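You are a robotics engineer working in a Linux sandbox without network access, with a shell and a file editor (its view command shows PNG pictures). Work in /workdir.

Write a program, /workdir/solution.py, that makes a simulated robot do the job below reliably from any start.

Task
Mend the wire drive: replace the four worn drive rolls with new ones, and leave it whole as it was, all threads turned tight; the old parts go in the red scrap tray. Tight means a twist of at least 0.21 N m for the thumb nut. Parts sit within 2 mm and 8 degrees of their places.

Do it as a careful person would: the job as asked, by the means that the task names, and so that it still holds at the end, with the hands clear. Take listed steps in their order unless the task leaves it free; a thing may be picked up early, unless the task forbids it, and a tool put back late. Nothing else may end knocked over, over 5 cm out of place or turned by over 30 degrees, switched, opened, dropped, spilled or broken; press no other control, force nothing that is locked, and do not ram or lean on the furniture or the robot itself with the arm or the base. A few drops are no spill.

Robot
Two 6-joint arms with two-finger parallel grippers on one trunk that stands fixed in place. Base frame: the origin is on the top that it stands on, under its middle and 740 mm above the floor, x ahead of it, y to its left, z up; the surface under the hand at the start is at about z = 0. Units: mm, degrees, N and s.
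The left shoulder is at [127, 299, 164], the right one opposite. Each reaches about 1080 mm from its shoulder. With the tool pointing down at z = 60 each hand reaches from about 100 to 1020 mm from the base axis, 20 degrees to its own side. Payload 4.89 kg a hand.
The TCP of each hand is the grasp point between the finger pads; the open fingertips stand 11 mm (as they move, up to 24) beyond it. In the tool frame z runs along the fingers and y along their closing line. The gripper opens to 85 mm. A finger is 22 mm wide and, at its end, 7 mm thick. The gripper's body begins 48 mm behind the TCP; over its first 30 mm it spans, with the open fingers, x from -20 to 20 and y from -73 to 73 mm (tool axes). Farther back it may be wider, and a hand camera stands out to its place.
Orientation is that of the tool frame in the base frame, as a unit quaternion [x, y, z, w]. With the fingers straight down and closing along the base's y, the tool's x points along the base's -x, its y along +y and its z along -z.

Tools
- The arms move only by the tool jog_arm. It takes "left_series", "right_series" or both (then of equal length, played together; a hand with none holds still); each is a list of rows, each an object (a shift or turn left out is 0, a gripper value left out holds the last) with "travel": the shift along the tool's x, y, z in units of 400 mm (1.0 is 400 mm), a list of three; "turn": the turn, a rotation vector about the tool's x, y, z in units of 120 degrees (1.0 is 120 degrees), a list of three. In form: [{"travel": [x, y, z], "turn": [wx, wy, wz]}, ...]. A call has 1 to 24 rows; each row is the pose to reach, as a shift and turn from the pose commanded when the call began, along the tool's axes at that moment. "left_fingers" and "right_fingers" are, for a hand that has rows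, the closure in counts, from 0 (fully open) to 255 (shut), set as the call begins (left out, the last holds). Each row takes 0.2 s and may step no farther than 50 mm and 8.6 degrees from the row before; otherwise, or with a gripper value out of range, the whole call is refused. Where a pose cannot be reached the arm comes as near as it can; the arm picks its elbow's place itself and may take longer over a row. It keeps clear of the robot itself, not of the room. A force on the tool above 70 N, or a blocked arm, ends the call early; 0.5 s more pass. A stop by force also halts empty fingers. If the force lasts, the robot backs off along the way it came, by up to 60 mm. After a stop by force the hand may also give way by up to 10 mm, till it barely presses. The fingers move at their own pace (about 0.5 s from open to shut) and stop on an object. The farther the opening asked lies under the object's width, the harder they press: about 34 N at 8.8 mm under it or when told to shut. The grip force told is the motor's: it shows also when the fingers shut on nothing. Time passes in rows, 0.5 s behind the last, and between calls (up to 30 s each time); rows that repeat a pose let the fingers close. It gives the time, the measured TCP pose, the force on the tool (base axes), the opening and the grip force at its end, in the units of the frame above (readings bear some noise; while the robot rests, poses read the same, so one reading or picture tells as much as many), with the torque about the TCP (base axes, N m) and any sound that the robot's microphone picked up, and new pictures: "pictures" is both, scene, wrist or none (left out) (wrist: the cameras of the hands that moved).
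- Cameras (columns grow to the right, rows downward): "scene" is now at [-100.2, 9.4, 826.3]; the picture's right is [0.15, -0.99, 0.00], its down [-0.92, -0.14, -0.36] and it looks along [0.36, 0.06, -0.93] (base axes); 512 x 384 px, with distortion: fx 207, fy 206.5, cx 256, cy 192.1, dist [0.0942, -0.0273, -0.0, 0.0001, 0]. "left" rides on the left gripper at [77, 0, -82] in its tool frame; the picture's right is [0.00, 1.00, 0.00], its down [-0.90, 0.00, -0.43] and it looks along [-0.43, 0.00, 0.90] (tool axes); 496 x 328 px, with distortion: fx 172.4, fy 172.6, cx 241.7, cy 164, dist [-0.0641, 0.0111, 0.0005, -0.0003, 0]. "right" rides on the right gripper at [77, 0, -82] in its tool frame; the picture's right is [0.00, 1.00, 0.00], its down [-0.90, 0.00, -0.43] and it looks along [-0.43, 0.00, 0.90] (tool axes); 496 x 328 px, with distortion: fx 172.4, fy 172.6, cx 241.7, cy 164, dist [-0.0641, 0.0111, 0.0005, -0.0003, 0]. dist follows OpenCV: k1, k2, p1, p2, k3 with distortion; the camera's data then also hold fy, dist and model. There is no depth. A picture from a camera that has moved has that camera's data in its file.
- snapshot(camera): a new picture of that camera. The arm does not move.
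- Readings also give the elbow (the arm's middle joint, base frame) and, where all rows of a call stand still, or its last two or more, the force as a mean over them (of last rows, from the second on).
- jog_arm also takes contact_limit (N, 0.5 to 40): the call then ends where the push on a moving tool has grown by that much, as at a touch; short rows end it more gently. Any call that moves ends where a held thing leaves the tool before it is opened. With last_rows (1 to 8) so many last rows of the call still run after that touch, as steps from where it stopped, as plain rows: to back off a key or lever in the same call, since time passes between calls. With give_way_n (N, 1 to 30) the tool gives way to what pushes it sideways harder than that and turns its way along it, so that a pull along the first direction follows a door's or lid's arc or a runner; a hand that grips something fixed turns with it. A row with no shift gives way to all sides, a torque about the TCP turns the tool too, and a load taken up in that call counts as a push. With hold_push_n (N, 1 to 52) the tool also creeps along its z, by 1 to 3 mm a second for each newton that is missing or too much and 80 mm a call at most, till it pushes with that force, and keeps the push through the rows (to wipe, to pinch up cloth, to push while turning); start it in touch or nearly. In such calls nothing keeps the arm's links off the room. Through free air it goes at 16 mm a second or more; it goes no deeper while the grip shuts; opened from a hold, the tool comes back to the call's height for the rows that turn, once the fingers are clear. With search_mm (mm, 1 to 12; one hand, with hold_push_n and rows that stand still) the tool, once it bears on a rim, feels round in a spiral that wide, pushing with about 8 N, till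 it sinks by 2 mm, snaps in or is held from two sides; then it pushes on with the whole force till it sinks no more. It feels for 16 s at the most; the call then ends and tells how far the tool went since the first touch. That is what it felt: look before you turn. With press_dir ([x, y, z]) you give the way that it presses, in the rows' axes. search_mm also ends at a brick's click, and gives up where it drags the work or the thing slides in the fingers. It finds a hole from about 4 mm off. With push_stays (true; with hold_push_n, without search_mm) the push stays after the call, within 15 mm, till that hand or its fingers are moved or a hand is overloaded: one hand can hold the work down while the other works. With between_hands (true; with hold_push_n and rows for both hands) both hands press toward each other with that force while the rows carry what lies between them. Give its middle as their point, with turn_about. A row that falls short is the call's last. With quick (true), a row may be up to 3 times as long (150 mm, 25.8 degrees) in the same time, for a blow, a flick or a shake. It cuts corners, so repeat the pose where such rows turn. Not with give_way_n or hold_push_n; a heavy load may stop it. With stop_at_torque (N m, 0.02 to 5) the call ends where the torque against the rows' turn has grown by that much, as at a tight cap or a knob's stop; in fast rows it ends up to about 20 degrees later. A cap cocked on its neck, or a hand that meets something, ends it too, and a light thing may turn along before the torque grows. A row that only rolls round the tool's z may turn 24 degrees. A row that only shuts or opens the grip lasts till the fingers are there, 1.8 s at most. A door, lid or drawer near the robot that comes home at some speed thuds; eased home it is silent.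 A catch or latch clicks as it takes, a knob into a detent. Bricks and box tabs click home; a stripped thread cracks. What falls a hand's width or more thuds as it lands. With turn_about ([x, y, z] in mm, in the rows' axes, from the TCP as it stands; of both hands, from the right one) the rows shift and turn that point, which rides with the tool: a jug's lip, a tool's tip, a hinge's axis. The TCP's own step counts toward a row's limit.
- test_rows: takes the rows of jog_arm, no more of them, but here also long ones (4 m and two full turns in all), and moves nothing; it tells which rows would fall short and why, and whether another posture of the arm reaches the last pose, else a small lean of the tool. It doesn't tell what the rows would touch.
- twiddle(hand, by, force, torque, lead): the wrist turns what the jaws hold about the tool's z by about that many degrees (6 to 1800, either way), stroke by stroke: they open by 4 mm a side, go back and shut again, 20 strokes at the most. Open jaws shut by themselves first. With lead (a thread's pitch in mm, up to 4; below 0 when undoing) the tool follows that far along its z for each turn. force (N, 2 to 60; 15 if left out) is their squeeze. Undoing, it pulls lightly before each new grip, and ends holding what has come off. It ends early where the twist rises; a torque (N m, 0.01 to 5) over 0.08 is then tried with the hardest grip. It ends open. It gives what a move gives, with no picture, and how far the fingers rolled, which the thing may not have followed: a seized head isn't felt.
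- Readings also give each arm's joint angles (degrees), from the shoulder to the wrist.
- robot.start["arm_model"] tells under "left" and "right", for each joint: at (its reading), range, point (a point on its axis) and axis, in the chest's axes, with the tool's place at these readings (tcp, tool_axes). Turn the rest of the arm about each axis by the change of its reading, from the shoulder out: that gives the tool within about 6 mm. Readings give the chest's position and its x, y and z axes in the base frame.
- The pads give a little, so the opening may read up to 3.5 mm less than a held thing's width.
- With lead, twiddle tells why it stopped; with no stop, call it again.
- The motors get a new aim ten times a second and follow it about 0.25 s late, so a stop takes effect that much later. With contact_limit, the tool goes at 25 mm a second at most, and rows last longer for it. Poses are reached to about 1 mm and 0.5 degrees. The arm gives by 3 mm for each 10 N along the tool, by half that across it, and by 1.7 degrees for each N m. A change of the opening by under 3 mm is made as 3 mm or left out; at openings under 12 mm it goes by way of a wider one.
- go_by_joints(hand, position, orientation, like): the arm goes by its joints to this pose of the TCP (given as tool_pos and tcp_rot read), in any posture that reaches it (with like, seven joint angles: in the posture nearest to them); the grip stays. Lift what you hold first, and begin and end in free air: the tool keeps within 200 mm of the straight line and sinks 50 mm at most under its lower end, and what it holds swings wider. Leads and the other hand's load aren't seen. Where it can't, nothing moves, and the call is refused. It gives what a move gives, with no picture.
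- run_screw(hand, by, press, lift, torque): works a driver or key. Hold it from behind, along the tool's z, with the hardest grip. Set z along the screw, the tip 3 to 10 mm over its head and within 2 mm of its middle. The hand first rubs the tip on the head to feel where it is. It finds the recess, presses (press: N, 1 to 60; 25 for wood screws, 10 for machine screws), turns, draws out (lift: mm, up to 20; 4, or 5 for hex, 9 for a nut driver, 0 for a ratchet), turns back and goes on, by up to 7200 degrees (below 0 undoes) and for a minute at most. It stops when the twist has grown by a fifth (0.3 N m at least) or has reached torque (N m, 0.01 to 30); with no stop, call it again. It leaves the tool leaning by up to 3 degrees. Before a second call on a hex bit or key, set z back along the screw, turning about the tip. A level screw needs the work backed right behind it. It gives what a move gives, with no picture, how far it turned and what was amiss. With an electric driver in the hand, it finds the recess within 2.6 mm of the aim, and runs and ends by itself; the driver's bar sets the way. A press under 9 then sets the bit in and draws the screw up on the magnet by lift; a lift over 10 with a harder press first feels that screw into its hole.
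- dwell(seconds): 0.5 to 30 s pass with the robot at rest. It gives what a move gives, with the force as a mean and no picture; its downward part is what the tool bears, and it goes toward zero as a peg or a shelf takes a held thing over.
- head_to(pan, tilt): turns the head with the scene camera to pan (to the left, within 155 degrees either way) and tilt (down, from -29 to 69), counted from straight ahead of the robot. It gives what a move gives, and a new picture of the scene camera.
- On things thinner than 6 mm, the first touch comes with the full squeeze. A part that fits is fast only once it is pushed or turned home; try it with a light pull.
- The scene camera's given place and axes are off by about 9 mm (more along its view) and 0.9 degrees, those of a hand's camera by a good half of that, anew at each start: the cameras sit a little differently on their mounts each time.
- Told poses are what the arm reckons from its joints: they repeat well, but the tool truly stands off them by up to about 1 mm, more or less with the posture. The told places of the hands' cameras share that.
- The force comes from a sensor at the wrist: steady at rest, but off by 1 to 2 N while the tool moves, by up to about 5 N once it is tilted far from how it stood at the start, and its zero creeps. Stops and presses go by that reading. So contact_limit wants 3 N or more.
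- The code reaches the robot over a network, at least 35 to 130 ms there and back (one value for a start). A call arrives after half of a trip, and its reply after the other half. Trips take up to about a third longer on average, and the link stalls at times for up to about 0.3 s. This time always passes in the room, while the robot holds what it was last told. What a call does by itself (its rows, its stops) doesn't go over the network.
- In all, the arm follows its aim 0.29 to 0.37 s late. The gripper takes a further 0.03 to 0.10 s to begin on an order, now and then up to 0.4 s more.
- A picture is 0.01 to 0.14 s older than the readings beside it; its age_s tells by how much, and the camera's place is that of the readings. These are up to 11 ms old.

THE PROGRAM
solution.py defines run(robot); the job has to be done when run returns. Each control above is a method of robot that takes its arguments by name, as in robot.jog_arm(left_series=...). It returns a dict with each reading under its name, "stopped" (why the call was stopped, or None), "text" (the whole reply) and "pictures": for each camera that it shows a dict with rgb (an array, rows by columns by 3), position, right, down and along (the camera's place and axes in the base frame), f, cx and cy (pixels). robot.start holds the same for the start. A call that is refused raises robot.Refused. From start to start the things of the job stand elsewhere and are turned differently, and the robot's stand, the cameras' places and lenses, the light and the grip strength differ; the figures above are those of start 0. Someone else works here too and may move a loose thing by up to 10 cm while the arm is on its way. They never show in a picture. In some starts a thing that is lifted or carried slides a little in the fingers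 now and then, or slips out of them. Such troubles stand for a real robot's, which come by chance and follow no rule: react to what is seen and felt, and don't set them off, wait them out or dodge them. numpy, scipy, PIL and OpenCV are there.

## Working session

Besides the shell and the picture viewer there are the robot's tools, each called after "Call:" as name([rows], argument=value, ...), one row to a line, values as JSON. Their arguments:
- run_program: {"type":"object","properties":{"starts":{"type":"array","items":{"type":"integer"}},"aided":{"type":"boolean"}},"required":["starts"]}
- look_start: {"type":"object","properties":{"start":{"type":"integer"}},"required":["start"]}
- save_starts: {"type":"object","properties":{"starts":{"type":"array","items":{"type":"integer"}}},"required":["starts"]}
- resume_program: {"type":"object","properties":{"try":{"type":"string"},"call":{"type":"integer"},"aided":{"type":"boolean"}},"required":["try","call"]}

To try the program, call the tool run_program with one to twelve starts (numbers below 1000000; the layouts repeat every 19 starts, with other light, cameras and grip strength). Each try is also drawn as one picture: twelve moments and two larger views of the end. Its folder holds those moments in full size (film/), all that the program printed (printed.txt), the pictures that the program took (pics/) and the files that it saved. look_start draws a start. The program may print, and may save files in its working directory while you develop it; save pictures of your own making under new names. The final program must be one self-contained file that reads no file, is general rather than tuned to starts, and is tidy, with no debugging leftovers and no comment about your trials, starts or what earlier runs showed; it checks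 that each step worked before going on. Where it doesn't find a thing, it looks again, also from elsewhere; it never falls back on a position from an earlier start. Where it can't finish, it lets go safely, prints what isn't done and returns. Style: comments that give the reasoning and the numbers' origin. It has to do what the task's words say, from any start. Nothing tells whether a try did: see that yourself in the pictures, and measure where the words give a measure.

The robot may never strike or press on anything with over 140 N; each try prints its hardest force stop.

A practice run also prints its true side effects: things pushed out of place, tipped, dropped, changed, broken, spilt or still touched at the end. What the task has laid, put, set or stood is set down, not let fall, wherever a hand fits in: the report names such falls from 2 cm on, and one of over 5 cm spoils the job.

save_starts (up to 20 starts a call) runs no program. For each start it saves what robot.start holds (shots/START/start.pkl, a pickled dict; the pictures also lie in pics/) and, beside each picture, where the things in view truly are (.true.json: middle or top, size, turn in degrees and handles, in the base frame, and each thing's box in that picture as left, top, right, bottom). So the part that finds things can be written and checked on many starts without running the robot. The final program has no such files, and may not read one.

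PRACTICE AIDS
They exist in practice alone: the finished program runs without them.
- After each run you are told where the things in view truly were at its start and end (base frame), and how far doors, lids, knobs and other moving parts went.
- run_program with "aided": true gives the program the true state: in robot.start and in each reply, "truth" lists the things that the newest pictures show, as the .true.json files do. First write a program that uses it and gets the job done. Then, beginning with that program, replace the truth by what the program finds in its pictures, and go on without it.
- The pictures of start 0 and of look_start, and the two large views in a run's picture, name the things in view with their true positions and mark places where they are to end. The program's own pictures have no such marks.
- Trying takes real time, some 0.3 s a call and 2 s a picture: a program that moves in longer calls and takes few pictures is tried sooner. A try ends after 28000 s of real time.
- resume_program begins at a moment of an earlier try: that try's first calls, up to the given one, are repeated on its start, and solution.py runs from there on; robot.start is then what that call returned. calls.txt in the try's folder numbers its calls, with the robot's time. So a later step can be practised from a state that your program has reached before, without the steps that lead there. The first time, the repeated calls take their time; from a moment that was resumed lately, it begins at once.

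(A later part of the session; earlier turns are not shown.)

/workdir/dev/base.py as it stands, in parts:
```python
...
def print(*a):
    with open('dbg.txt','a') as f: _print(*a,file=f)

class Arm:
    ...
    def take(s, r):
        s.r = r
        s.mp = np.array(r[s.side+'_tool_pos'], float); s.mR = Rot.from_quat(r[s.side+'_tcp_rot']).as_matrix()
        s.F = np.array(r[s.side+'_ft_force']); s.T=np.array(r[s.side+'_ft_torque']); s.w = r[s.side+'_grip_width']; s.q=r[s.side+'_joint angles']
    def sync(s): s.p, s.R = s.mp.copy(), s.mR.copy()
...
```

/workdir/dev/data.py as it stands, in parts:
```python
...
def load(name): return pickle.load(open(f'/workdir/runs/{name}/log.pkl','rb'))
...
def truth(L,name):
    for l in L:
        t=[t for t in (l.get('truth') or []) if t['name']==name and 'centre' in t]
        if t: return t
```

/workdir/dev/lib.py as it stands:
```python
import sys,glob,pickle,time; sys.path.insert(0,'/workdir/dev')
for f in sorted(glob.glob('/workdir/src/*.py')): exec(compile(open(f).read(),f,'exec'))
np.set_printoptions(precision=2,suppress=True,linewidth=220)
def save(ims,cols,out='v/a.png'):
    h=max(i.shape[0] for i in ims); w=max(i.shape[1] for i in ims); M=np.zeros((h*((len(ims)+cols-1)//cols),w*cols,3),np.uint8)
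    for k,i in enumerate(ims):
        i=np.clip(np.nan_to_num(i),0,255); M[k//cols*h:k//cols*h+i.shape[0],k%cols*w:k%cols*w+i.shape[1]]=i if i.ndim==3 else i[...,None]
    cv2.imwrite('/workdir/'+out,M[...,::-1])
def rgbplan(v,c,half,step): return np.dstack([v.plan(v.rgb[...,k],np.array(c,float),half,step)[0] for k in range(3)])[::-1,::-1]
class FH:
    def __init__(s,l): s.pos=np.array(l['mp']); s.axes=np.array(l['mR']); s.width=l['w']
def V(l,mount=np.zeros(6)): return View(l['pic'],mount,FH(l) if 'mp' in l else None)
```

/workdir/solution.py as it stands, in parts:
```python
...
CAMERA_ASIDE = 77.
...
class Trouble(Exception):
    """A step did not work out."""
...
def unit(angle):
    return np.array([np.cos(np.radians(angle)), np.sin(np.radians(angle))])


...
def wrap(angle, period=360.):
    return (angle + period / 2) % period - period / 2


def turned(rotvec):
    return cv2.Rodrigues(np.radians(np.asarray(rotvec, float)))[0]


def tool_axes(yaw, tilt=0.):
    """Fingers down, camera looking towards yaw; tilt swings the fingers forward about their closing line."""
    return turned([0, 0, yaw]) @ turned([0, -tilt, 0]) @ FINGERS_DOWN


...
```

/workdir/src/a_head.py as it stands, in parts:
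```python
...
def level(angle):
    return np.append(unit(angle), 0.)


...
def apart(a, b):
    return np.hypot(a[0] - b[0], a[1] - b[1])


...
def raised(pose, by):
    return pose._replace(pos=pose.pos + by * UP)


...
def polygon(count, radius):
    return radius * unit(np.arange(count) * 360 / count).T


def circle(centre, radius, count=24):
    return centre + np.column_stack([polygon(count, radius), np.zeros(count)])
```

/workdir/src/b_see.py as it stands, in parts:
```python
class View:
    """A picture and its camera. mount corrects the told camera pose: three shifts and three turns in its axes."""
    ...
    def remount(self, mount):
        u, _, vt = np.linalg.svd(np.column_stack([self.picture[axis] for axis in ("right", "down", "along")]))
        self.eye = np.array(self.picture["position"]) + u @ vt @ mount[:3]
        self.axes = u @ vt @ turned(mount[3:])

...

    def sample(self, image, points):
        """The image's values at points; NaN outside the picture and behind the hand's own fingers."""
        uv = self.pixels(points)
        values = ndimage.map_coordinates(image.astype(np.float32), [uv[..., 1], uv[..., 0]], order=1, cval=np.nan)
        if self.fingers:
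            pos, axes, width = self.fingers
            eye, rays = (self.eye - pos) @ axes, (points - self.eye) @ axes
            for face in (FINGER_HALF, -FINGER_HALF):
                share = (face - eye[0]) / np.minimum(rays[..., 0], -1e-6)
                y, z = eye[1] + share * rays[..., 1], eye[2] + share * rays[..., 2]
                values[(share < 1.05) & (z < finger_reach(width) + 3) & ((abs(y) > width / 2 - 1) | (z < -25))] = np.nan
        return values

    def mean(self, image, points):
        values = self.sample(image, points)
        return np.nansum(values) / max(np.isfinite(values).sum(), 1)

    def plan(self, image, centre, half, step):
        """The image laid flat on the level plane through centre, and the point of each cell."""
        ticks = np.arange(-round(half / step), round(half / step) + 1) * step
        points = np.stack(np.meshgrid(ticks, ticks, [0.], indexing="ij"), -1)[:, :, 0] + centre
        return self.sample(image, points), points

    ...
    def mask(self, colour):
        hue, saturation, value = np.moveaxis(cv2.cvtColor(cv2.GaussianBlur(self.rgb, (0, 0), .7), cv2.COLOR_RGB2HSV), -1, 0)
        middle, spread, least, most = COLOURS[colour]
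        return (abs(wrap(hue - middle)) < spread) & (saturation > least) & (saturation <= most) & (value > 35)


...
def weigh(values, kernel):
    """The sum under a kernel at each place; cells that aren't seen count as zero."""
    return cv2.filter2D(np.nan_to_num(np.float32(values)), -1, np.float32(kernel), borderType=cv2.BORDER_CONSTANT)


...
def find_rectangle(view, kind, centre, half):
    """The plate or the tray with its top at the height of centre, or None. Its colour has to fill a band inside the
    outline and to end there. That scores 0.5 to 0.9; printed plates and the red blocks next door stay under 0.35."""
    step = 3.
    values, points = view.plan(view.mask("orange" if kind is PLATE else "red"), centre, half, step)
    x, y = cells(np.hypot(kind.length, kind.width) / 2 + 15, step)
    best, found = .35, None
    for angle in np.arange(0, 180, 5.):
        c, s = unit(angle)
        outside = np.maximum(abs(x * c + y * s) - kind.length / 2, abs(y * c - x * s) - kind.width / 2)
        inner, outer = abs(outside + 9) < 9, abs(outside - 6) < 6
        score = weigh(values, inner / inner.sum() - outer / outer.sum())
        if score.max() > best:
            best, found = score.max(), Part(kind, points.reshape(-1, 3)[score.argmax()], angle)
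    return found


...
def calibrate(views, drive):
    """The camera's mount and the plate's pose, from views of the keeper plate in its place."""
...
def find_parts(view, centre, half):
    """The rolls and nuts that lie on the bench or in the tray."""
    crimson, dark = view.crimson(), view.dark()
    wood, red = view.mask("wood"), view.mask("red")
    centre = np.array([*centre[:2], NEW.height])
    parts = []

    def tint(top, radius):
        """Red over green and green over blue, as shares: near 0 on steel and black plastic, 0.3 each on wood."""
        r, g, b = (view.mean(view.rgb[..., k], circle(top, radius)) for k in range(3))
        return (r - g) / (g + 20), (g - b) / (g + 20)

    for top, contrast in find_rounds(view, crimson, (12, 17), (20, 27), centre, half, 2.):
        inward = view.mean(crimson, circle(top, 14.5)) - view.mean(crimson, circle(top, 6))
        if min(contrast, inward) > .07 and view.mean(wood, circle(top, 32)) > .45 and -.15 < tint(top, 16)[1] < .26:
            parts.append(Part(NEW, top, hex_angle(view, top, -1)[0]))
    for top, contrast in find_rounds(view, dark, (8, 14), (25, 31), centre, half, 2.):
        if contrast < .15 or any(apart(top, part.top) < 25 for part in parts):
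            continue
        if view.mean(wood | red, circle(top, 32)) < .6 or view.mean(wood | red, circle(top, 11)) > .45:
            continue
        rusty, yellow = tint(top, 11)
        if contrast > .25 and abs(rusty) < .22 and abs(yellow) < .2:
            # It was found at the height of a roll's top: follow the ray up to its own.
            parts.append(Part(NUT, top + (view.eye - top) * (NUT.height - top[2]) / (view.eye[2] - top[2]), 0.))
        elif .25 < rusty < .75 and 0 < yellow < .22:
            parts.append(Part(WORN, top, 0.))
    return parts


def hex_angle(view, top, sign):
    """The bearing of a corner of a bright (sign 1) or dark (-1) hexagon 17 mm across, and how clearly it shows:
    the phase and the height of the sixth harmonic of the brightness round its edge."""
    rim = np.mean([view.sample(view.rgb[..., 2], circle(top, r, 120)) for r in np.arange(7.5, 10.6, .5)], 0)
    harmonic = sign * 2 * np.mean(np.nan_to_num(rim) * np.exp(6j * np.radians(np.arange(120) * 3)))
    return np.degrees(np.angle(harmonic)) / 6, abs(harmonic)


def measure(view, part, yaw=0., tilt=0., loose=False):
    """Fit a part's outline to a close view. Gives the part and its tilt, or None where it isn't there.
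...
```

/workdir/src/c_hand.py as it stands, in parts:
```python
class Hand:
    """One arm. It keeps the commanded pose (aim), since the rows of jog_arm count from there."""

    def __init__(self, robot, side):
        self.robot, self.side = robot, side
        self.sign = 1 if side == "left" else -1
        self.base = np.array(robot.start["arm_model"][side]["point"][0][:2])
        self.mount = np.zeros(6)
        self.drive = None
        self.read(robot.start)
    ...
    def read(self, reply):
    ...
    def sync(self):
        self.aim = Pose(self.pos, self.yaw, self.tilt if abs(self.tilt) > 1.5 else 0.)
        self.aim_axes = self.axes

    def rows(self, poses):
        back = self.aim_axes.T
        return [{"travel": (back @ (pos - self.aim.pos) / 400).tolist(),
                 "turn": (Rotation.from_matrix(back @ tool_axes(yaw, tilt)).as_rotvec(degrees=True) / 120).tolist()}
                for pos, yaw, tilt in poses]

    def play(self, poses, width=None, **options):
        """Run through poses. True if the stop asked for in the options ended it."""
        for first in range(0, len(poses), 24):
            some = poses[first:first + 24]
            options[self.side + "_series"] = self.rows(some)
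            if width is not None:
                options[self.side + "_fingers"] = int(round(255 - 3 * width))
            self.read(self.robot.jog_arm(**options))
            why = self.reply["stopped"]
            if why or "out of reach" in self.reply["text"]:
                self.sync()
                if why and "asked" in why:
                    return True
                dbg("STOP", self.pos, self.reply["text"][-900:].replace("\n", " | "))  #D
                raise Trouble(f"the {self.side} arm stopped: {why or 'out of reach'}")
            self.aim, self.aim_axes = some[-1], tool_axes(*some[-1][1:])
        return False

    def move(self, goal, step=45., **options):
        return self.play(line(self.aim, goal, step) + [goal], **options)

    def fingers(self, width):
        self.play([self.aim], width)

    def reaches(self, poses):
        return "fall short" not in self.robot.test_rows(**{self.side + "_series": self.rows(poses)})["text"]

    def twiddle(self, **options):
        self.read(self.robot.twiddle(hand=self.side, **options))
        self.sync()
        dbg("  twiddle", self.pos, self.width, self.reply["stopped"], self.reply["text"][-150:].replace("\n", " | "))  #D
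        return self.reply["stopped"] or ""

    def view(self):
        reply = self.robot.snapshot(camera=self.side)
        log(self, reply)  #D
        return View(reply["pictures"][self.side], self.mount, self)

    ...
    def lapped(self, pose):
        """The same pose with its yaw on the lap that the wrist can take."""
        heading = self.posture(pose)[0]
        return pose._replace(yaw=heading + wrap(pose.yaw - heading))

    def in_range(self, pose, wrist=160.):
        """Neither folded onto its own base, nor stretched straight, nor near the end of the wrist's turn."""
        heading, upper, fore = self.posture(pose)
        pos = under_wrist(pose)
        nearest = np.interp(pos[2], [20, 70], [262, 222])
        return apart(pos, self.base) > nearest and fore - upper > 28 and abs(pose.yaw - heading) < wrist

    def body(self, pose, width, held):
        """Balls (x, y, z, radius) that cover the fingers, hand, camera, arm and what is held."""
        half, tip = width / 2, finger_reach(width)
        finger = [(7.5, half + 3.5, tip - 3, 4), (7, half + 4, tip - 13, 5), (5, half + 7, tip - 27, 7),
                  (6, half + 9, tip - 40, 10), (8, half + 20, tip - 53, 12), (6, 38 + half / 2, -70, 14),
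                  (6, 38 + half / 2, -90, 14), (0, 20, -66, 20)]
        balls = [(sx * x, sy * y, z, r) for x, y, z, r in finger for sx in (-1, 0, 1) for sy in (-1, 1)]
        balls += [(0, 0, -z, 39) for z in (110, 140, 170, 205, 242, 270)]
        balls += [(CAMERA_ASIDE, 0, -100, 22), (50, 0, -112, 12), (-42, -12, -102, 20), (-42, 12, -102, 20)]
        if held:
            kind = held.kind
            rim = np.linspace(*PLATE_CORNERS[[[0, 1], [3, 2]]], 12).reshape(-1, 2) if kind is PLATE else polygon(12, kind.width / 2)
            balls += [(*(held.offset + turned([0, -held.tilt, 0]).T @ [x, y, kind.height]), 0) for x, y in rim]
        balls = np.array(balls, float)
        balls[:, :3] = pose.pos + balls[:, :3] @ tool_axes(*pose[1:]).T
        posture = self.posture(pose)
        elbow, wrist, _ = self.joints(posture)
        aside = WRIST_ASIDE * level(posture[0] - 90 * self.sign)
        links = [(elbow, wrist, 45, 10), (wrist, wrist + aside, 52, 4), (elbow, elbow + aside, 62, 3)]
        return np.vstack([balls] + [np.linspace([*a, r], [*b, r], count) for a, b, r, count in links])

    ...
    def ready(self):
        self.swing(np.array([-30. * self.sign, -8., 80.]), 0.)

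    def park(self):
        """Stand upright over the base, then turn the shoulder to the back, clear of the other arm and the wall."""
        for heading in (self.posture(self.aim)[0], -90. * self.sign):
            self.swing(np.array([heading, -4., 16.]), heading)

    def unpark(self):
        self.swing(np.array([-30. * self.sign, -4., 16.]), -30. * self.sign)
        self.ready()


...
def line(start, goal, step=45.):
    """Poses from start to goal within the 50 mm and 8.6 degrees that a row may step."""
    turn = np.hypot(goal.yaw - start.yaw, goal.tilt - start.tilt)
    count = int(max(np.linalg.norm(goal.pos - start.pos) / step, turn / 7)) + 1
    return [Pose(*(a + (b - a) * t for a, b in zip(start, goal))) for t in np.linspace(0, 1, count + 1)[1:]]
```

```bash
cd /workdir && python - <<'E'
s=open('/workdir/src/c_hand.py').read()
s=s.replace("turned([0, -held.tilt, 0]).T @ [x, y, kind.height]","[x, y, -kind.height] @ tool_axes(0, held.tilt)")
s=s.replace('''        self.aim_axes = self.axes

''','''        self.origin, self.origin_axes, self.readings = self.pos, self.axes, 1

''').replace("back = self.aim_axes.T","back = self.origin_axes.T").replace("(pos - self.aim.pos) / 400","(pos - self.origin) / 400")
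s=s.replace('''            self.aim, self.aim_axes = some[-1], tool_axes(*some[-1][1:])
        return False
''','''            self.aim = some[-1]
            self.origin, self.origin_axes = self.aim.pos, tool_axes(*self.aim[1:])
        return False

    def trim(self):
        """After a stop the commanded pose is known only as well as one reading. Each free move adds another."""
        self.readings += 1
        off = Rotation.from_matrix(self.axes @ self.origin_axes.T).as_rotvec(degrees=True)
        self.origin = self.origin + (self.pos - self.origin) / self.readings
        self.origin_axes = turned(off / self.readings) @ self.origin_axes
''').replace('''"""One arm. It keeps the commanded pose (aim), since the rows of jog_arm count from there."""''','''"""One arm. It keeps the pose last aimed at, and the commanded pose (origin) that rows count from."""''')
open('/workdir/src/c_hand.py','w').write(s)
s=open('/workdir/src/b_see.py').read()
s=s.replace('''            # It was found at the height of a roll's top: follow the ray up to its own.
            parts.append(Part(NUT, top + (view.eye - top) * (NUT.height - top[2]) / (view.eye[2] - top[2]), 0.))''','''            parts.append(Part(NUT, top, 0.))''')
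s=s.replace('''    def sample(self''','''    def at_height(self, point, z):
        """The point at height z that is seen in the same place."""
        return point + (self.eye - point) * (z - point[2]) / (self.eye[2] - point[2])

    def sample(self''')
s+='''

def find_leaflet(view, drive):
    """The middle of the leaflet's lower edge, and the way it faces: no wood on the sheet, wood before and beside it."""
    wood = view.mask("wood")
    slope = unit(90 - LEAFLET_LEAN)
    best, score = np.array([drive.top[0] + 230, drive.top[1], 0.]), None
    for margin, steps, counts in ((15, (12, 14, 5), (11, 20, 5)), (6, (3, 3, 1), (5, 6, 4))):
        end = LEAFLET_LENGTH / 2
        along, rise = np.linspace(margin - end, end - margin, 20), np.linspace(15, 120, 5)
        inside = [(margin * slope[0], y, margin * slope[1]) for y in along]
        outside = [(-margin, y, 0) for y in along]
        for points, y in ((inside, end - margin), (outside, end + margin)):
            points += [(s * slope[0], side * y, s * slope[1]) for s in rise for side in (-1, 1)]
        poses = best + steps * np.array(list(product(*(range(-n, n + 1) for n in counts))))
        x, y, z = np.array(inside + outside).T
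        c, s = unit(poses[:, 2:])
        seen = view.sample(wood, np.stack([poses[:, :1] + c * x - s * y, poses[:, 1:2] + s * x + c * y, z + 0 * c], -1))
        score = np.nan_to_num(seen) @ np.repeat([-1, 1], len(inside)) / len(inside)
        best = poses[score > score.max() - .02].mean(0)
    dbg("leaflet", best, score.max())  #D
    return best if score.max() > .3 else None
'''
open('/workdir/src/b_see.py','w').write(s)
E
cat > src/d_room.py <<'E'


Box = namedtuple("Box", "middle axes half rounding")


def block(xs, ys, top, origin=(0, 0), angle=0., rounding=0.):
    """A box standing on the bench, with its spans given in a frame that is shifted and turned."""
    low, high = np.array([xs, ys, (-20, top)], float).T
    axes = turned([0, 0, angle])
    return Box(axes @ (low + high) / 2 + [*origin[:2], 0], axes, (high - low) / 2, rounding)


def blocks_of(part):
    x, y = part.kind.length / 2, part.kind.width / 2
    if part.kind is TRAY:
        walls = [((-x, 8 - x), (-y, y)), ((x - 8, x), (-y, y)), ((-x, x), (-y, 8 - y)), ((-x, x), (y - 8, y))]
        return [block(xs, ys, part.top[2], part.top, part.angle) for xs, ys in walls]
    return [block((-x, x), (-y, y), part.top[2], part.top, part.angle, 0 if part.kind is PLATE else x)]


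def gap(balls, boxes):
    """The least distance between any ball and any box; below zero where they overlap."""
    middle, axes, half, rounding = (np.array(column)[:, None] for column in zip(*boxes))
    out = abs((balls[:, :3] - middle) @ axes[:, 0]) - half
    flat = out[..., :2] + rounding[..., None]
    side = np.linalg.norm(np.maximum(flat, 0), axis=-1) + np.minimum(flat.max(-1), 0) - rounding
    far = np.hypot(np.maximum(side, 0), np.maximum(out[..., 2], 0)) + np.minimum(np.maximum(side, out[..., 2]), 0)
    return (far - balls[:, 3]).min()


def placed(part, local):
    """A point given along and across a part, and up from the bench."""
    return turned([0, 0, part.angle]) @ local + [*part.top[:2], 0]


def within(part, point, margin=0.):
    along, across, _ = abs((point - part.top) @ turned([0, 0, part.angle]))
    return along < part.kind.length / 2 + margin and across < part.kind.width / 2 + margin


class Room:
    """What stands on the bench: fixed things as boxes, and the loose parts where they were last seen."""

    def __init__(self, hands):
        self.parts = []
        self.overviews = []
        # The scene camera's post, with its foot and beam; each arm's base with its upper arm parked behind it.
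        self.fixed = {"post": [block((-50, 50), (-50, 50), 60, rounding=50), block((-60, 75), (-22, 22), 106),
                               block((-120, 40), (-20, 20), 900)]}
        for hand in hands:
            self.fixed[hand.side] = [block((-76, 76), (-76, 76), 30, hand.base, rounding=76),
                                     block((-200, 68), (-68, 68), 900, hand.base, rounding=68)]

    def place_drive(self, drive):
        self.fixed["drive"] = [block(*spans, drive.top, drive.angle) for spans in DRIVE_BOXES]

    def place_furniture(self, scene, drive):
        """The walls stand where the wood ends. They and the leaflet get 12 mm for the scene camera's error."""
        wood, points = scene.plan(scene.mask("wood"), np.array([*drive.top[:2], 0]), 900, 5.)
        wood = points[ndimage.binary_opening(wood > .5, iterations=4) & (points[..., 0] > 0)]
        far, left = wood[abs(wood[:, 1] - drive.top[1]) < 500, 0].max(), wood[wood[:, 0] < 450, 1].max()
        dbg("walls", far - drive.top[0], left - drive.top[1])  #D
        self.fixed["walls"] = [block((far - 12, 3000), (-3000, 3000), 2000), block((-3000, 3000), (left - 12, 3000), 2000)]
        leaflet = find_leaflet(scene, drive)
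        if leaflet is not None:
            # A slab with the sheet as its face, thick enough to take in the strut behind it.
            axes = turned([0, 0, leaflet[2]]) @ turned([0, LEAFLET_LEAN, 0])
            half = np.array([90, LEAFLET_LENGTH / 2, LEAFLET_SLOPE / 2])
            self.fixed["leaflet"] = [Box(axes @ (half * [1, 0, 1]) + [*leaflet[:2], 0], axes, half + 12, 0)]

    def boxes(self, hand, without=None):
        """All that a hand has to keep clear of."""
        return ([box for name, boxes in self.fixed.items() if name != hand.side for box in boxes]
                + [box for part in self.parts if part is not without for box in blocks_of(part)])

    def all(self, kind):
        return [part for part in self.parts if part.kind is kind]

    def forget(self, part):
        self.parts = [other for other in self.parts if other is not part]

    def add(self, part):
        """There is one plate and one tray, and no two round parts share a place."""
        single = part.kind in (PLATE, TRAY)
        self.parts = [part] + [other for other in self.parts if not (
            other.kind is part.kind if single else other.kind not in (PLATE, TRAY) and apart(other.top, part.top) < 24)]

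    def in_tray(self, point):
        return any(within(tray, point) for tray in self.all(TRAY))

    def note(self, view, centre, half, held):
        """Take in what a view shows. A part is given up only where bare wood or bare tray shows in its place."""
        wood, red = view.mask("wood"), view.mask("red")
        self.parts = [part for part in self.parts
                      if view.mean(wood if part.kind is TRAY else wood | red, circle(part.top, 11)) < .85]
        found = [find_rectangle(view, kind, [*centre[:2], kind.height], half + 60) for kind in (TRAY, PLATE)]
        fixed = [box for boxes in self.fixed.values() for box in boxes]
        for part in filter(None, found + find_parts(view, centre, half)):
            # What shows through the drive or the leaflet sits on the one or is printed on the other.
            sight = np.linspace([*part.top, 0], [*view.eye, 0], 60)
            if gap(sight, fixed) < -4 or (held and held.kind is part.kind and view.holds(part.top, held)):
                continue
            if part.kind is not TRAY:
                floor = TRAY_FLOOR if self.in_tray(part.top) else 0.
                top = view.at_height(part.top, part.top[2] + floor)
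                part = part._replace(top=np.array([*top[:2], floor + part.kind.height]))
            self.add(part)
E
python - <<'E'
s=open('/workdir/src/b_see.py').read()
s=s.replace('''    def sample(self''','''    def holds(self, point, held):
        """Whether the part in the fingers covers a point."""
        pos, axes, _ = self.fingers
        top = pos + axes @ held.offset
        return apart(self.at_height(point, top[2]), top) < held.kind.length / 2 + 10

    def sample(self''')
open('/workdir/src/b_see.py','w').write(s)
E
cat > src/e_job.py <<'E'


# The look before a grip is taken from this far above it: the fingers are then higher than anything loose.
HOVER = 50.
# How far over its seat a part first meets the pins or studs.
ENTRY = {NEW: 20., PLATE: 19., NUT: 3.5}


def grip_pose(part, yaw, tilt=0.):
    """A leaning pad dips its corner, so it is drawn back by as much."""
    back = GRIP_HEIGHT + 4 + 9 * abs(unit(tilt)[1])
    return Pose(part.top - 4 * UP - back * tool_axes(yaw, tilt)[:, 2], yaw, tilt)


class Job:
    def __init__(self, robot):
        self.robot = robot
        self.hands = [Hand(robot, "left"), Hand(robot, "right")]
        self.hand = None
        self.room = Room(self.hands)
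        self.held = None
        self.shaft_angles = {}

    # Moving about

    def switch(self, hand):
        if hand is not self.hand:
            self.withdraw()
            if self.hand:
                self.hand.park()
            self.hand = hand
            hand.unpark()

    def withdraw(self):
        if self.hand:
            self.go(self.hub(300))
            self.hand.ready()

    def hub(self, z):
        return Pose(np.array([*self.hand.drive.top[:2], z]), 0., 0.)

    def clearance(self, hand, poses, width, held=None, without=None):
        if not all(hand.in_range(pose) for pose in poses):
            return -np.inf
        return gap(np.vstack([hand.body(pose, width, held) for pose in poses]), self.room.boxes(hand, without))

    def go(self, goal, width=None):
        """Go by the lowest clear way, so that what slips has not far to fall."""
        hand = self.hand
        start, goal = hand.aim, hand.lapped(goal)
        boxes, widest = self.room.boxes(hand), max(hand.width, width or 0)

        def room_at(pose):
            return gap(hand.body(pose, widest, self.held), boxes) if hand.in_range(pose, 174) else -50.

        def shortfall(way):
            # 10 mm to spare, but less next to an end that has less itself.
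            return max(min(10, *(room - .5 + .1 * apart(pose.pos, end.pos) for end, room in ends)) - room_at(pose)
                       for a, b in zip([start] + way, way) for pose in line(a, b, 10.))

        def lifted(pose, z):
            return raised(pose, max(z - pose.pos[2], 0))

        ends = [(pose, room_at(pose)) for pose in (start, goal)]
        heights = [max(start.pos[2], goal.pos[2], z) for z in (0, 165, 330)]
        ways = [[goal]] + [[lifted(start, z), *via, lifted(goal, z), goal] for z in heights for via in ([], [self.hub(z)])]
        way = next((way for way in ways if shortfall(way) <= 0), None) or min(ways, key=shortfall)
        dbg("  go", hand.side[0], goal.pos, round(goal.yaw), round(goal.tilt), "way", [i for i, w in enumerate(ways) if w is way], round(shortfall(way), 1), [round(r, 1) for _, r in ends])  #D
        if shortfall(way) > 8:
            raise Trouble("there is no clear way")
        for pose in way:
            if pose is goal or np.linalg.norm(pose.pos - hand.aim.pos) + abs(pose.yaw - hand.aim.yaw) > 1:
                hand.move(pose, width=width)
                hand.trim()

    # Looking

    def look(self, centre, half=200):
        view = self.hand.view()
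        self.room.note(view, centre, half, self.held)
        dbg("  parts", [(p.kind.name[0], *p.top[:2].round().astype(int).tolist(), round(p.angle)) for p in self.room.parts])  #D
        return view

    def over(self, point, z, yaw):
        """The pose that puts the camera straight above a point."""
        return self.hand.lapped(Pose(np.array([*point[:2], z]) + CAMERA_ASIDE * level(yaw), yaw, 0.))

    def get_bearings(self):
        for hand in self.hands:
            hand.park()
        for pan in (0, 30, -30):
            scene = View(self.robot.head_to(pan=pan, tilt=66)["pictures"]["scene"])
            seen = find_rectangle(scene, PLATE, [350, 0, PLATE_TOP], 500)
            if seen:
                break
        else:
            raise Trouble("the wire drive isn't to be seen")
        LOG.append(dict(side="scene", pic=scene.picture, tag="scene"))  #D
        drive = seen
        for hand in self.hands:
            hand.drive = drive
            self.room.place_drive(drive)
            self.switch(hand)
            self.persist(self.calibrate_hand)
            drive = hand.drive
        # The scene camera is off by more than the hands' are now: turn it till it shows the plate where they do.
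        rays = [(part.top - scene.eye) @ scene.axes for part in (seen, drive)]
        scene.remount(np.append(np.zeros(3), np.degrees(np.cross(*rays) / (rays[0] @ rays[1]))))
        self.room.place_furniture(scene, drive)
        self.survey(lambda: len(self.room.overviews) >= 3 and len(self.room.all(NEW)) >= 4 and self.room.all(TRAY))

    def calibrate_hand(self):
        """Views from two heights and with the wrist turned all ways tell the camera's errors from the plate's place."""
        hand = self.hand
        self.go(self.over(hand.drive.top, 300, hand.drive.angle - 90))
        views = [hand.view()]
        drive = find_rectangle(views[0], PLATE, hand.drive.top, 250) or hand.drive
        for along, turn in ((-1, 90), (-1, 0), (1, 0), (1, -90), (0, -180)):
            self.go(self.over(placed(drive, [72 * along * hand.sign, 0, 0]), 160, drive.angle - 90 + turn * hand.sign))
            views.append(hand.view())
        hand.mount, hand.drive = calibrate(views, drive)
        self.room.place_drive(hand.drive)

    def survey(self, enough):
        """Look over the bench from one high place after another, till enough is found."""
        self.room.overviews = []
        for along, across in ((-200, 0), (0, 110), (250, 50), (150, -170), (-120, -150), (-200, 130), (400, -50), (250, 160)):
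            spot = placed(self.hand.drive, [along, across, 0])
            poses = [self.over(spot, 320, yaw) for yaw in (0, 90, -90, 180)]
            pose = next((pose for pose in poses if self.clearance(self.hand, [pose], 85, self.held) > 10), None)
            if pose:
                self.go(pose, None if self.held else 85)
                self.room.overviews.append(self.look(spot, 380))
                if enough():
                    return True
        return False

    def locate(self, kind, near):
        """The part of a kind that is nearest to a place. Worn rolls count only outside the tray."""
        def wanted():
            return [part for part in self.room.all(kind) if kind is not WORN or not self.room.in_tray(part.top)]

        if not wanted() and not self.survey(wanted):
            raise Trouble(f"no {kind.name} is to be found")
        return min(wanted(), key=lambda part: apart(part.top, near))

    # Gripping and setting down

    def choose_grip(self, part, turn):
        """Switch to the best hand for a part and give its pose: upright and ready to fit where there is room."""
        kind, options = part.kind, []
        for hand, tilt, twist in product(self.hands, (0, 15, -15, 30, -30), np.arange(0, 360, 180 if kind is PLATE else 15)):
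            pose = hand.lapped(grip_pose(part, part.angle - turn + twist, tilt))
            room = self.clearance(hand, [raised(pose, z) for z in (0, 20, HOVER)], kind.opening, without=part)
            if room > 2:
                indirect = tilt or (kind.period and twist % kind.period)
                cost = (100 * bool(indirect) + abs(tilt) + 50 * (hand is not self.hand) + 3 * max(15 - room, 0)
                        + abs(pose.yaw - self.hand.aim.yaw) / 10)
                options.append((cost, hand, pose))
        for cost, hand, pose in sorted(options, key=lambda option: option[0]):
            self.switch(hand)
            way = line(raised(hand.aim, 100), raised(pose, 150))
            if hand.reaches(way[::-6][::-1] + [pose]):
                dbg("  grip", hand.side, round(cost), pose, len(options))  #D
                return pose
            dbg("  unreachable", hand.side, round(cost), pose)  #D
        raise Trouble(f"no hand can get at the {kind.name}")

    def pick(self, kind, near, turn=0.):
        """Pick a loose part up. It may have been moved since it was seen, so the grip rests on a last close look."""
        for _ in range(8):
            part = self.locate(kind, near)
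            rough = self.choose_grip(part, turn)
            hand = self.hand
            self.go(raised(rough, HOVER), kind.opening)
            view = self.look(part.top)
            there = [other for other in self.room.all(kind) if apart(other.top, part.top) < 24]
            near = part.top
            if not there:
                continue
            self.room.forget(there[0])
            exact = measure(view, there[0])
            if not exact:
                continue
            part = exact[0]
            self.room.add(part)
            pose = self.choose_grip(part, turn)
            if self.hand is hand and apart(pose.pos, rough.pos) < 10 and abs(pose.yaw - rough.yaw) < 12:
                self.go(raised(pose, HOVER - 20))
                self.grasp(part, pose)
                self.room.forget(part)
                self.inspect_grip()
                hand.move(raised(pose, HOVER - 10), 15)
                return
        raise Trouble(f"the {kind.name} could not be pinned down")

    def grasp(self, part, pose):
        hand, kind = self.hand, part.kind
        if hand.move(pose, 4, contact_limit=6) and hand.pos[2] > pose.pos[2] + 2.5:
            raise Trouble(f"the fingers met something on their way round the {kind.name}")
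        # 10 mm under the part's width gives the full squeeze; the pads then give by up to 3.5 mm.
        hand.fingers(kind.width - 10)
        dbg("  grasp", kind.name, hand.pos - pose.pos, hand.width)  #D
        if abs(hand.width - kind.width) > 4.5:
            raise Trouble(f"the fingers did not close on the {kind.name}")
        self.hold(part)

    def hold(self, part):
        hand = self.hand
        offset = (part.top - hand.pos) @ hand.axes * [1, 0, 1]
        self.held = Held(part.kind, offset, 0. if part.kind is PLATE else part.angle - hand.yaw, hand.aim.tilt)

    def inspect_grip(self):
        """Measure the part in the fingers. Gives how far it is from where it was taken to be."""
        hand, held = self.hand, self.held
        guess = Part(held.kind, hand.pos + hand.axes @ held.offset, hand.yaw + held.turn)
        found = measure(hand.view(), guess, hand.yaw, hand.tilt - held.tilt, loose=True)
        if not found:
            return np.inf
        part, tilt = found
        self.held = Held(held.kind, (part.top - hand.pos) @ hand.axes, part.angle - hand.yaw, hand.tilt - tilt)
        dbg("  held", self.held.offset, round(wrap(self.held.turn, held.kind.period or 360), 2), round(self.held.tilt, 2), "moved", self.held.offset - held.offset)  #D
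        return np.linalg.norm(self.held.offset - held.offset)

    def pose_for(self, top, yaw):
        """The pose that holds the part level with its top at a place."""
        return self.hand.lapped(Pose(top - tool_axes(yaw, self.held.tilt) @ self.held.offset, yaw, self.held.tilt))

    def release(self, rise=HOVER):
        hand = self.hand
        hand.fingers(self.held.kind.width + 8)
        self.held = None
        hand.move(raised(hand.aim, rise), 15)

    def set_down(self, top, yaw):
        """Lower the part till it bears, and let go."""
        hand, held = self.hand, self.held
        pose = self.pose_for(top, yaw)
        self.go(raised(pose, 35))
        if not hand.move(raised(pose, 8), 5, contact_limit=8):
            hand.move(raised(pose, -10), 1.5, contact_limit=6)
        dbg("  set down", hand.pos - pose.pos, hand.reply[hand.side + "_ft_force"])  #D
        if hand.pos[2] > pose.pos[2] + 10:
            raise Trouble(f"something lies where the {held.kind.name} was to go")
        self.release()
        self.room.add(Part(held.kind, top, yaw + held.turn))

    def free_spot(self):
        """Bare bench near the hand and the drive, with room to grip this part and its neighbours from any side."""
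        hand, kind = self.hand, self.held.kind
        woods = [view.mask("wood") for view in self.room.overviews]
        spots = [placed(hand.drive, [along, across, kind.height])
                 for along, across in product(np.arange(-300, 460, 20.), np.arange(-260, 220, 20.))]
        spots.sort(key=lambda top: apart(top, hand.drive.top) + .3 * apart(top, hand.pos))
        boxes = self.room.boxes(hand)
        for margin, top in product((45, 25, 12), spots):
            for yaw in hand.drive.angle + np.array((0, 180, 90, -90) if kind is PLATE else (-90, 90)):
                ends = (kind.length - kind.width) / 2 * level(yaw)
                spine = np.linspace(top - ends, top + ends, 7 if kind is PLATE else 1)
                if self.room.in_tray(top) or gap(np.insert(spine, 3, kind.width / 2, 1), boxes) < margin:
                    continue
                rims = np.vstack([circle(point * [1, 1, 0], r) for point in spine for r in (12, kind.width / 2 + 15)])
                if np.max([np.nan_to_num(view.sample(wood, rims)) for view, wood in zip(self.room.overviews, woods)], 0).min() < .5:
                    continue
                yaws = sorted((yaw, yaw + 180), key=lambda y: abs(self.pose_for(top, y).yaw - hand.aim.yaw))
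                for pose in (self.pose_for(top, y) for y in yaws):
                    poses = [raised(p, z) for p in (pose, pose._replace(tilt=0.)) for z in (0, HOVER, 130)]
                    if self.clearance(hand, poses, kind.opening) > 12:
                        return top, pose.yaw
        raise Trouble(f"there is no free spot for the {kind.name}")

    def put_aside(self):
        top, yaw = self.free_spot()
        for _ in range(3):
            self.go(raised(self.pose_for(top, yaw), HOVER))
            self.look(top)
            planned = top
            top, yaw = self.free_spot()
            if apart(top, planned) < 70:
                break
        self.set_down(top, yaw)
        return top

    def tray_poses(self, hand, tray):
        """Where a hand looks into the tray from and sets its four rolls down, fingers closing along its length."""
        spots = [placed(tray, [32 * along, 28 * across, TRAY_FLOOR + WORN.height]) for along in (1, -1) for across in (1, -1)]
        look = hand.lapped(Pose(placed(tray, [0, 0, 150]), wrap(tray.angle, 180), 0.))
        look = look._replace(pos=look.pos + 45 * level(look.yaw))
        return [look] + [hand.lapped(grip_pose(Part(WORN, top, 0), look.yaw - 90 * hand.sign)) for top in spots]

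    def scrap(self):
        """Set the held roll down in the tray, which is looked at on arrival since it may have been moved."""
        hand = self.hand
        for _ in range(4):
            tray = self.locate(TRAY, hand.pos)
            self.go(self.tray_poses(hand, tray)[0])
            view = self.look(tray.top)
            if any(apart(now.top, tray.top) < 25 for now in self.room.all(TRAY)):
                break
        tray, red = self.locate(TRAY, hand.pos), view.mask("red")
        for pose in self.tray_poses(hand, tray)[1:]:
            top = pose.pos - GRIP_HEIGHT * UP
            if view.mean(red, circle(top, 14)) > .8 and self.clearance(hand, [pose], WORN.width + 8, self.held) > 1:
                return self.set_down(top, pose.yaw)
        raise Trouble("there is no room in the tray that this hand reaches")

    # Work on the drive

    def seated(self, kind, seat):
        drive = self.hand.drive
        return Part(kind, placed(drive, seat), drive.angle)

    def work_yaw(self, kind):
        """The fingers close across the plate, but along it on a roll, where the other roll is in the way."""
        drive = self.hand.drive
        yaws = [self.hand.lapped(Pose(drive.top, drive.angle + turn - 90 * (kind is not PLATE), 0.)) for turn in (0, 180)]
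        return min((pose.yaw for pose in yaws if self.hand.in_range(pose, 140)), key=lambda yaw: abs(yaw - self.hand.aim.yaw))

    def take_off(self, kind, seat):
        part = self.seated(kind, seat)
        pose = grip_pose(part, self.work_yaw(kind))
        self.go(raised(pose, 45), kind.opening)
        self.grasp(part, pose)
        if self.hand.move(raised(pose, 25), 4, contact_limit=20):
            raise Trouble(f"the {kind.name} sticks")
        self.hand.move(raised(pose, 48), 15)

    def undo_nut(self, seat):
        hand, nut = self.hand, self.seated(NUT, seat)
        pose = grip_pose(nut, self.work_yaw(NUT))
        self.go(raised(pose, 25), NUT.opening)
        if hand.move(pose, 4, contact_limit=6):
            raise Trouble("the fingers met something on their way round the thumb nut")
        # A call makes some 900 degrees, and the nut is on by about 2200.
        if not any("come off" in hand.twiddle(by=-1800, force=20, lead=-THREAD_PITCH, torque=.6) for _ in range(5)):
            raise Trouble("the thumb nut does not come off")
        hand.fingers(NUT.width - 10)
        self.hold(nut._replace(top=hand.pos - GRIP_HEIGHT * UP))
        hand.move(raised(hand.aim, 18), 6)
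        self.put_aside()

    def remove_plate(self):
        self.take_off(PLATE, [0, 0, PLATE_TOP])
        self.put_aside()

    def read_shafts(self):
        """Seen from straight above, the shafts' hexagons shine against the rust of the worn rolls."""
        hand = self.hand
        for pair in ((0, 1), (2, 3)):
            tops = [placed(hand.drive, ROLL_SEATS[k]) for k in pair]
            self.go(self.over(np.mean(tops, 0), 160, hand.drive.angle - 90), 85)
            view = hand.view()
            for k, top in zip(pair, tops):
                self.shaft_angles[k] = hex_angle(view, top, 1)[0]
                dbg("  shaft", k, hex_angle(view, top, 1))  #D

    def scrap_roll(self, k):
        tray = self.locate(TRAY, self.hand.pos)
        self.switch(max(self.hands, key=lambda hand: (
            sum(self.clearance(hand, [raised(pose, 20), pose], 48, without=tray) > -25 for pose in self.tray_poses(hand, tray)), hand is self.hand)))
        self.take_off(WORN, ROLL_SEATS[k])
        self.scrap()

    def bring(self, kind, seat, angle):
        """Fetch a part and hold it over its seat. One that sits askew in the fingers is set down and gripped anew."""
        near = self.hand.drive.top
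        for _ in range(5):
            across = self.hand.drive.angle - 90 * (kind is not PLATE)
            self.pick(kind, near, angle - across if kind.period else 0.)
            for moved in (False, True):
                # The guide tubes beside the rolls leave the fingers 9 degrees either way.
                if abs(self.held.tilt) > 4 or (kind is NEW and abs(wrap(angle - self.held.turn - across, 60)) > 9):
                    break
                if moved:
                    return
                self.go(raised(self.pose_for(self.seated(kind, seat).top, self.work_yaw(kind)), 148 - seat[2] - GRIP_HEIGHT + 6 * (kind is NUT)))
                if self.inspect_grip() > (1.2 if kind is NUT else 6):
                    break
            near = self.put_aside()
        raise Trouble(f"the {kind.name} could not be gripped squarely")

    def seat(self, seat, angle):
        """Lower the held part onto its pins or stud; where it stays high, try again a little to each side."""
        hand, kind = self.hand, self.held.kind
        top, yaw = self.seated(kind, seat).top, self.work_yaw(kind)
        swing = {NEW: 5., PLATE: .5, NUT: 0.}[kind]
        misses = [(0, 0, 0), (0, 0, swing), (0, 0, -swing)] + [(*xy, 0) for r, n in ((1.5, 4), (3, 8)) for xy in polygon(n, r)]
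        for dx, dy, turn in misses:
            off = wrap(angle - self.held.turn - yaw, kind.period) if kind.period else 0.
            pose = self.pose_for(top + [dx, dy, 0], yaw + off + turn)
            hand.move(raised(pose, ENTRY[kind] + 4), 10)
            hand.trim()
            hand.move(raised(pose, -4), 1.2, contact_limit=5)
            high = hand.pos[2] - pose.pos[2]
            dbg("  seat", kind.name, (round(dx, 1), round(dy, 1), turn), hand.pos - pose.pos, round(hand.yaw - pose.yaw, 2), hand.reply[hand.side + "_ft_force"])  #D
            if 1.5 < high < {NEW: 10.5, PLATE: 16, NUT: 0}[kind]:
                wiggle = [Pose(raised(pose, high).pos + .7 * level(a), pose.yaw + swing * unit(a)[1], pose.tilt) for a in range(30, 720, 45)]
                hand.play(wiggle + [raised(pose, high)] * 2, hold_push_n=6)
                hand.sync()
                high = hand.pos[2] - pose.pos[2]
                dbg("  wiggled", hand.pos - pose.pos)  #D
            if high < 1.7:
                return
            hand.move(raised(pose, ENTRY[kind] + 4), 6)
            self.inspect_grip()
        raise Trouble(f"the {kind.name} does not go onto its seat")

    def press_home(self):
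        self.hand.play([self.hand.aim] * 5, hold_push_n=12)
        self.hand.sync()
        dbg("  pressed", self.hand.pos)  #D
        self.release()

    def fit_roll(self, k):
        self.bring(NEW, ROLL_SEATS[k], self.shaft_angles[k])
        self.seat(ROLL_SEATS[k], self.shaft_angles[k])
        self.press_home()
        measure(self.hand.view(), self.seated(NEW, ROLL_SEATS[k]), self.hand.yaw, loose=True)

    def fit_plate(self):
        seat = np.array([0, 0, PLATE_TOP])
        self.bring(PLATE, seat, self.hand.drive.angle)
        self.seat(seat, self.hand.drive.angle)
        self.press_home()
        measure(self.hand.view(), self.seated(PLATE, seat), self.hand.yaw, loose=True)

    def fit_nut(self, seat):
        # The nut starts on its thread some six turns above its seat.
        start = seat + 7.7 * UP
        self.bring(NUT, start, 0.)
        self.seat(start, 0.)
        self.held = None
        hand = self.hand
        for _ in range(4):
            if hand.twiddle(by=1800, force=20, lead=THREAD_PITCH, torque=.35):
                break
        pose = grip_pose(self.seated(NUT, seat), self.work_yaw(NUT) + 15)
        hand.move(pose, width=NUT.opening)
        zero = hand.twist
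        hand.fingers(23)
        for step in range(1, 17):
            hand.move(pose._replace(yaw=pose.yaw - 2 * step))
            dbg("  twist", round(hand.twist - zero, 3), hand.width)  #D
            if hand.twist - zero > .25:
                break
        hand.fingers(NUT.opening)
        hand.move(raised(hand.aim, 30), 15)
        hand.view()

    def persist(self, step, *arguments):
        dbg("STEP", step.__name__, arguments, round(self.hand.reply["time"]))  #D
        TAG[0] = step.__name__  #D
        try:
            return step(*arguments)
        except Trouble as trouble:
            dbg("TROUBLE", trouble)  #D
            hand = self.hand
            if self.held and hand.width > self.held.kind.width - 6:
                raise
            self.held = None
            hand.view()
            hand.move(raised(hand.aim, 80), 10)
            hand.view()
            self.survey(lambda: len(self.room.overviews) >= 3)
            raise

    def mend(self):
        self.get_bearings()
        for seat in NUT_SEATS:
            self.persist(self.undo_nut, seat)
        self.persist(self.remove_plate)
        self.persist(self.read_shafts)
        for k in range(4):
            self.persist(self.scrap_roll, k)
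        for k in range(4):
            self.persist(self.fit_roll, k)
        self.persist(self.fit_plate)
        for seat in NUT_SEATS:
            self.persist(self.fit_nut, seat)
        self.withdraw()


def run(robot):
    job = Job(robot)
    try:
        job.mend()
        print("done")
    except Trouble as trouble:
        print("Not finished:", trouble)
E
cat > dev/debug.py <<'E'


import pickle, traceback
np.set_printoptions(precision=2, suppress=True, linewidth=200)
LOG, TAG, LAST = [], ["start"], {}
def dbg(*a):
    with open('dbg.txt', 'a') as f: print(*a, file=f)
def log(hand, reply):
    LOG.append(dict(tag=TAG[0], side=hand.side, pic=reply['pictures'][hand.side], mp=hand.pos, mR=hand.axes, w=hand.width, truth=reply.get('truth'), mount=hand.mount, t=reply.get('time')))
    near = [(t['name'][:5], t['centre'], t.get('yaw'), t.get('size')) for t in reply.get('truth') or [] if 'centre' in t and np.linalg.norm(hand.pos - t['centre']) < 40]
    dbg("  pic", len(LOG) - 1, hand.pos, near or "")
_run = run
def run(robot):
    try: _run(robot)
    except Exception: dbg(traceback.format_exc()); print(traceback.format_exc()[-600:])
    pickle.dump(LOG, open('log.pkl', 'wb'))
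E
cat > build.sh <<'E'
#!/bin/bash
# build.sh dev|final
cd /workdir
if [ "$1" = final ]; then cat src/*.py | grep -v '#D$' > solution.py; else cat src/*.py dev/debug.py $2 > solution.py; fi
python -c "import ast;ast.parse(open('solution.py').read())" && wc -l solution.py
E
chmod +x build.sh; ./build.sh dev
sed -i 's/^np.set_printoptions/dbg=lambda *a:None\nnp.set_printoptions/' dev/lib.py
cat > dev/t8.py <<'E'
from lib import *; from data import *; import lib
M=pickle.load(open('dev/mounts.pkl','rb'))
class H: 
    def __init__(s,side): s.side=side; s.base=np.array([60,420 if side=='left' else -420.])
for s,L in SETS.items():
    X,Y=truth(L,'keeper plate')[0]['centre'][:2]; lf=truth(L,'leaflet')[0]; drive=Part(PLATE,np.array([X,Y,95]),90.)
    scene=V(L[0]); seen=find_rectangle(scene,PLATE,[350,0,95],500)
    rays=[(p.top-scene.eye)@scene.axes for p in(seen,drive)]; scene.remount(np.append(np.zeros(3),np.degrees(np.cross(*rays)/(rays[0]@rays[1]))))
    R=Room([H('left'),H('right')]); R.place_drive(drive); lib.dbg=lambda *a:print(*a,end=' '); t=time.time(); R.place_furniture(scene,drive); lib.dbg=lambda *a:None
    print('true',lf['centre'][:2]-96.5*unit(lf['yaw']+90),lf['yaw']+90,round(time.time()-t,1))
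    t=time.time(); n=0
    for l in L:
        if l['tag'] in('survey','high','roll low'): v=V(l,M[s,l['side']]); R.note(v,v.eye,380 if l['tag']!='roll low' else 200,None); n+=1
    print('   ',[(p.kind.name[0],*p.top[:2].round().astype(int).tolist(),round(p.angle)) for p in R.parts],round((time.time()-t)/n,1))
E
python dev/t8.py
```

```text
1177 solution.py
walls 460.0 605.0 leaflet [473.   -8.    4.5] 0.9109556964288156 true [466.87  -4.41] 5.0 0.2
    [('n', 178, 158, -1), ('n', 197, 262, 24), ('n', 287, 304, -15), ('n', 449, 329, -21), ('s', 309, -180, 160)] 0.6
walls 465.0 630.0 leaflet [ 489.29 -132.71   -2.07] 0.8467558309435844 true [ 480.63 -133.95] -3.0 0.1
    [('n', 214, -38, 19), ('n', 178, 82, -8), ('n', 156, 224, -9), ('n', 403, 154, 21), ('s', 278, -287, 170)] 0.5
walls 455.0 595.0 leaflet [437.   103.     2.33] 0.6161063873829941 true [431.63 104.95] 3.0 0.1
    [('n', 130, 167, 26), ('n', 335, 303, 0), ('n', 491, 385, 1), ('n', 295, 447, 22), ('s', 259, -94, 10)] 0.6
walls 455.0 605.0 leaflet [509.   -63.67  -3.  ] 0.9998037323821336 true [502.74 -64.27] -4.0 0.1
    [('n', 108, 38, 25), ('n', 292, 240, -28), ('n', 437, 143, -28), ('n', 447, 71, 3), ('s', 312, -258, 155)] 0.5
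walls 465.0 605.0 leaflet [527.25 119.83  -4.25] 0.9835679670174916 true [518.63 123.05] -3.0 0.1
    [('n', 324, 366, 14), ('n', 97, 251, -16), ('n', 200, 80, -12), ('n', 462, 159, -27), ('s', 284, -150, 5)] 0.5
walls 470.0 605.0 leaflet [474.   244.    -3.67] 0.8688791841268539 true [464.74 251.73] -4.0 0.1
    [('n', 104, 298, 20), ('n', 214, 310, 4), ('n', 230, 414, 1), ('n', 122, 218, -9), ('s', 285, -126, 150)] 0.6
walls 460.0 600.0 leaflet [ 457.6  -116.13   -1.  ] 1.0 true [ 450.5 -111. ] 0.0 0.2
    [('n', 143, 168, 1), ('n', 251, 186, 14), ('n', 292, 261, 26), ('n', 401, 179, -4), ('s', 269, -326, 90)] 0.8
```

```bash
cd /workdir && python - <<'E'
s=open('/workdir/src/b_see.py').read()
s=s.replace("score = weigh(values, inner","score = weigh(values - .5, inner").replace("best, found = .35, None","best, found = .4 if kind is PLATE else .55, None")
open('/workdir/src/b_see.py','w').write(s)
E
python dev/t8.py | grep -o "('s'.*"; wc -l src/*; ./build.sh dev
```

```text
('s', 309, -180, 160)] 0.6
('s', 281, -272, 170)] 0.7
('s', 255, -96, 15)] 0.6
('s', 312, -258, 155)] 0.5
('s', 284, -150, 5)] 0.6
('s', 288, -120, 155)] 0.6
('s', 260, -324, 155)] 0.7
  106 src/a_head.py
  290 src/b_see.py
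  169 src/c_hand.py
  107 src/d_room.py
  489 src/e_job.py
 1161 total
1177 solution.py
```

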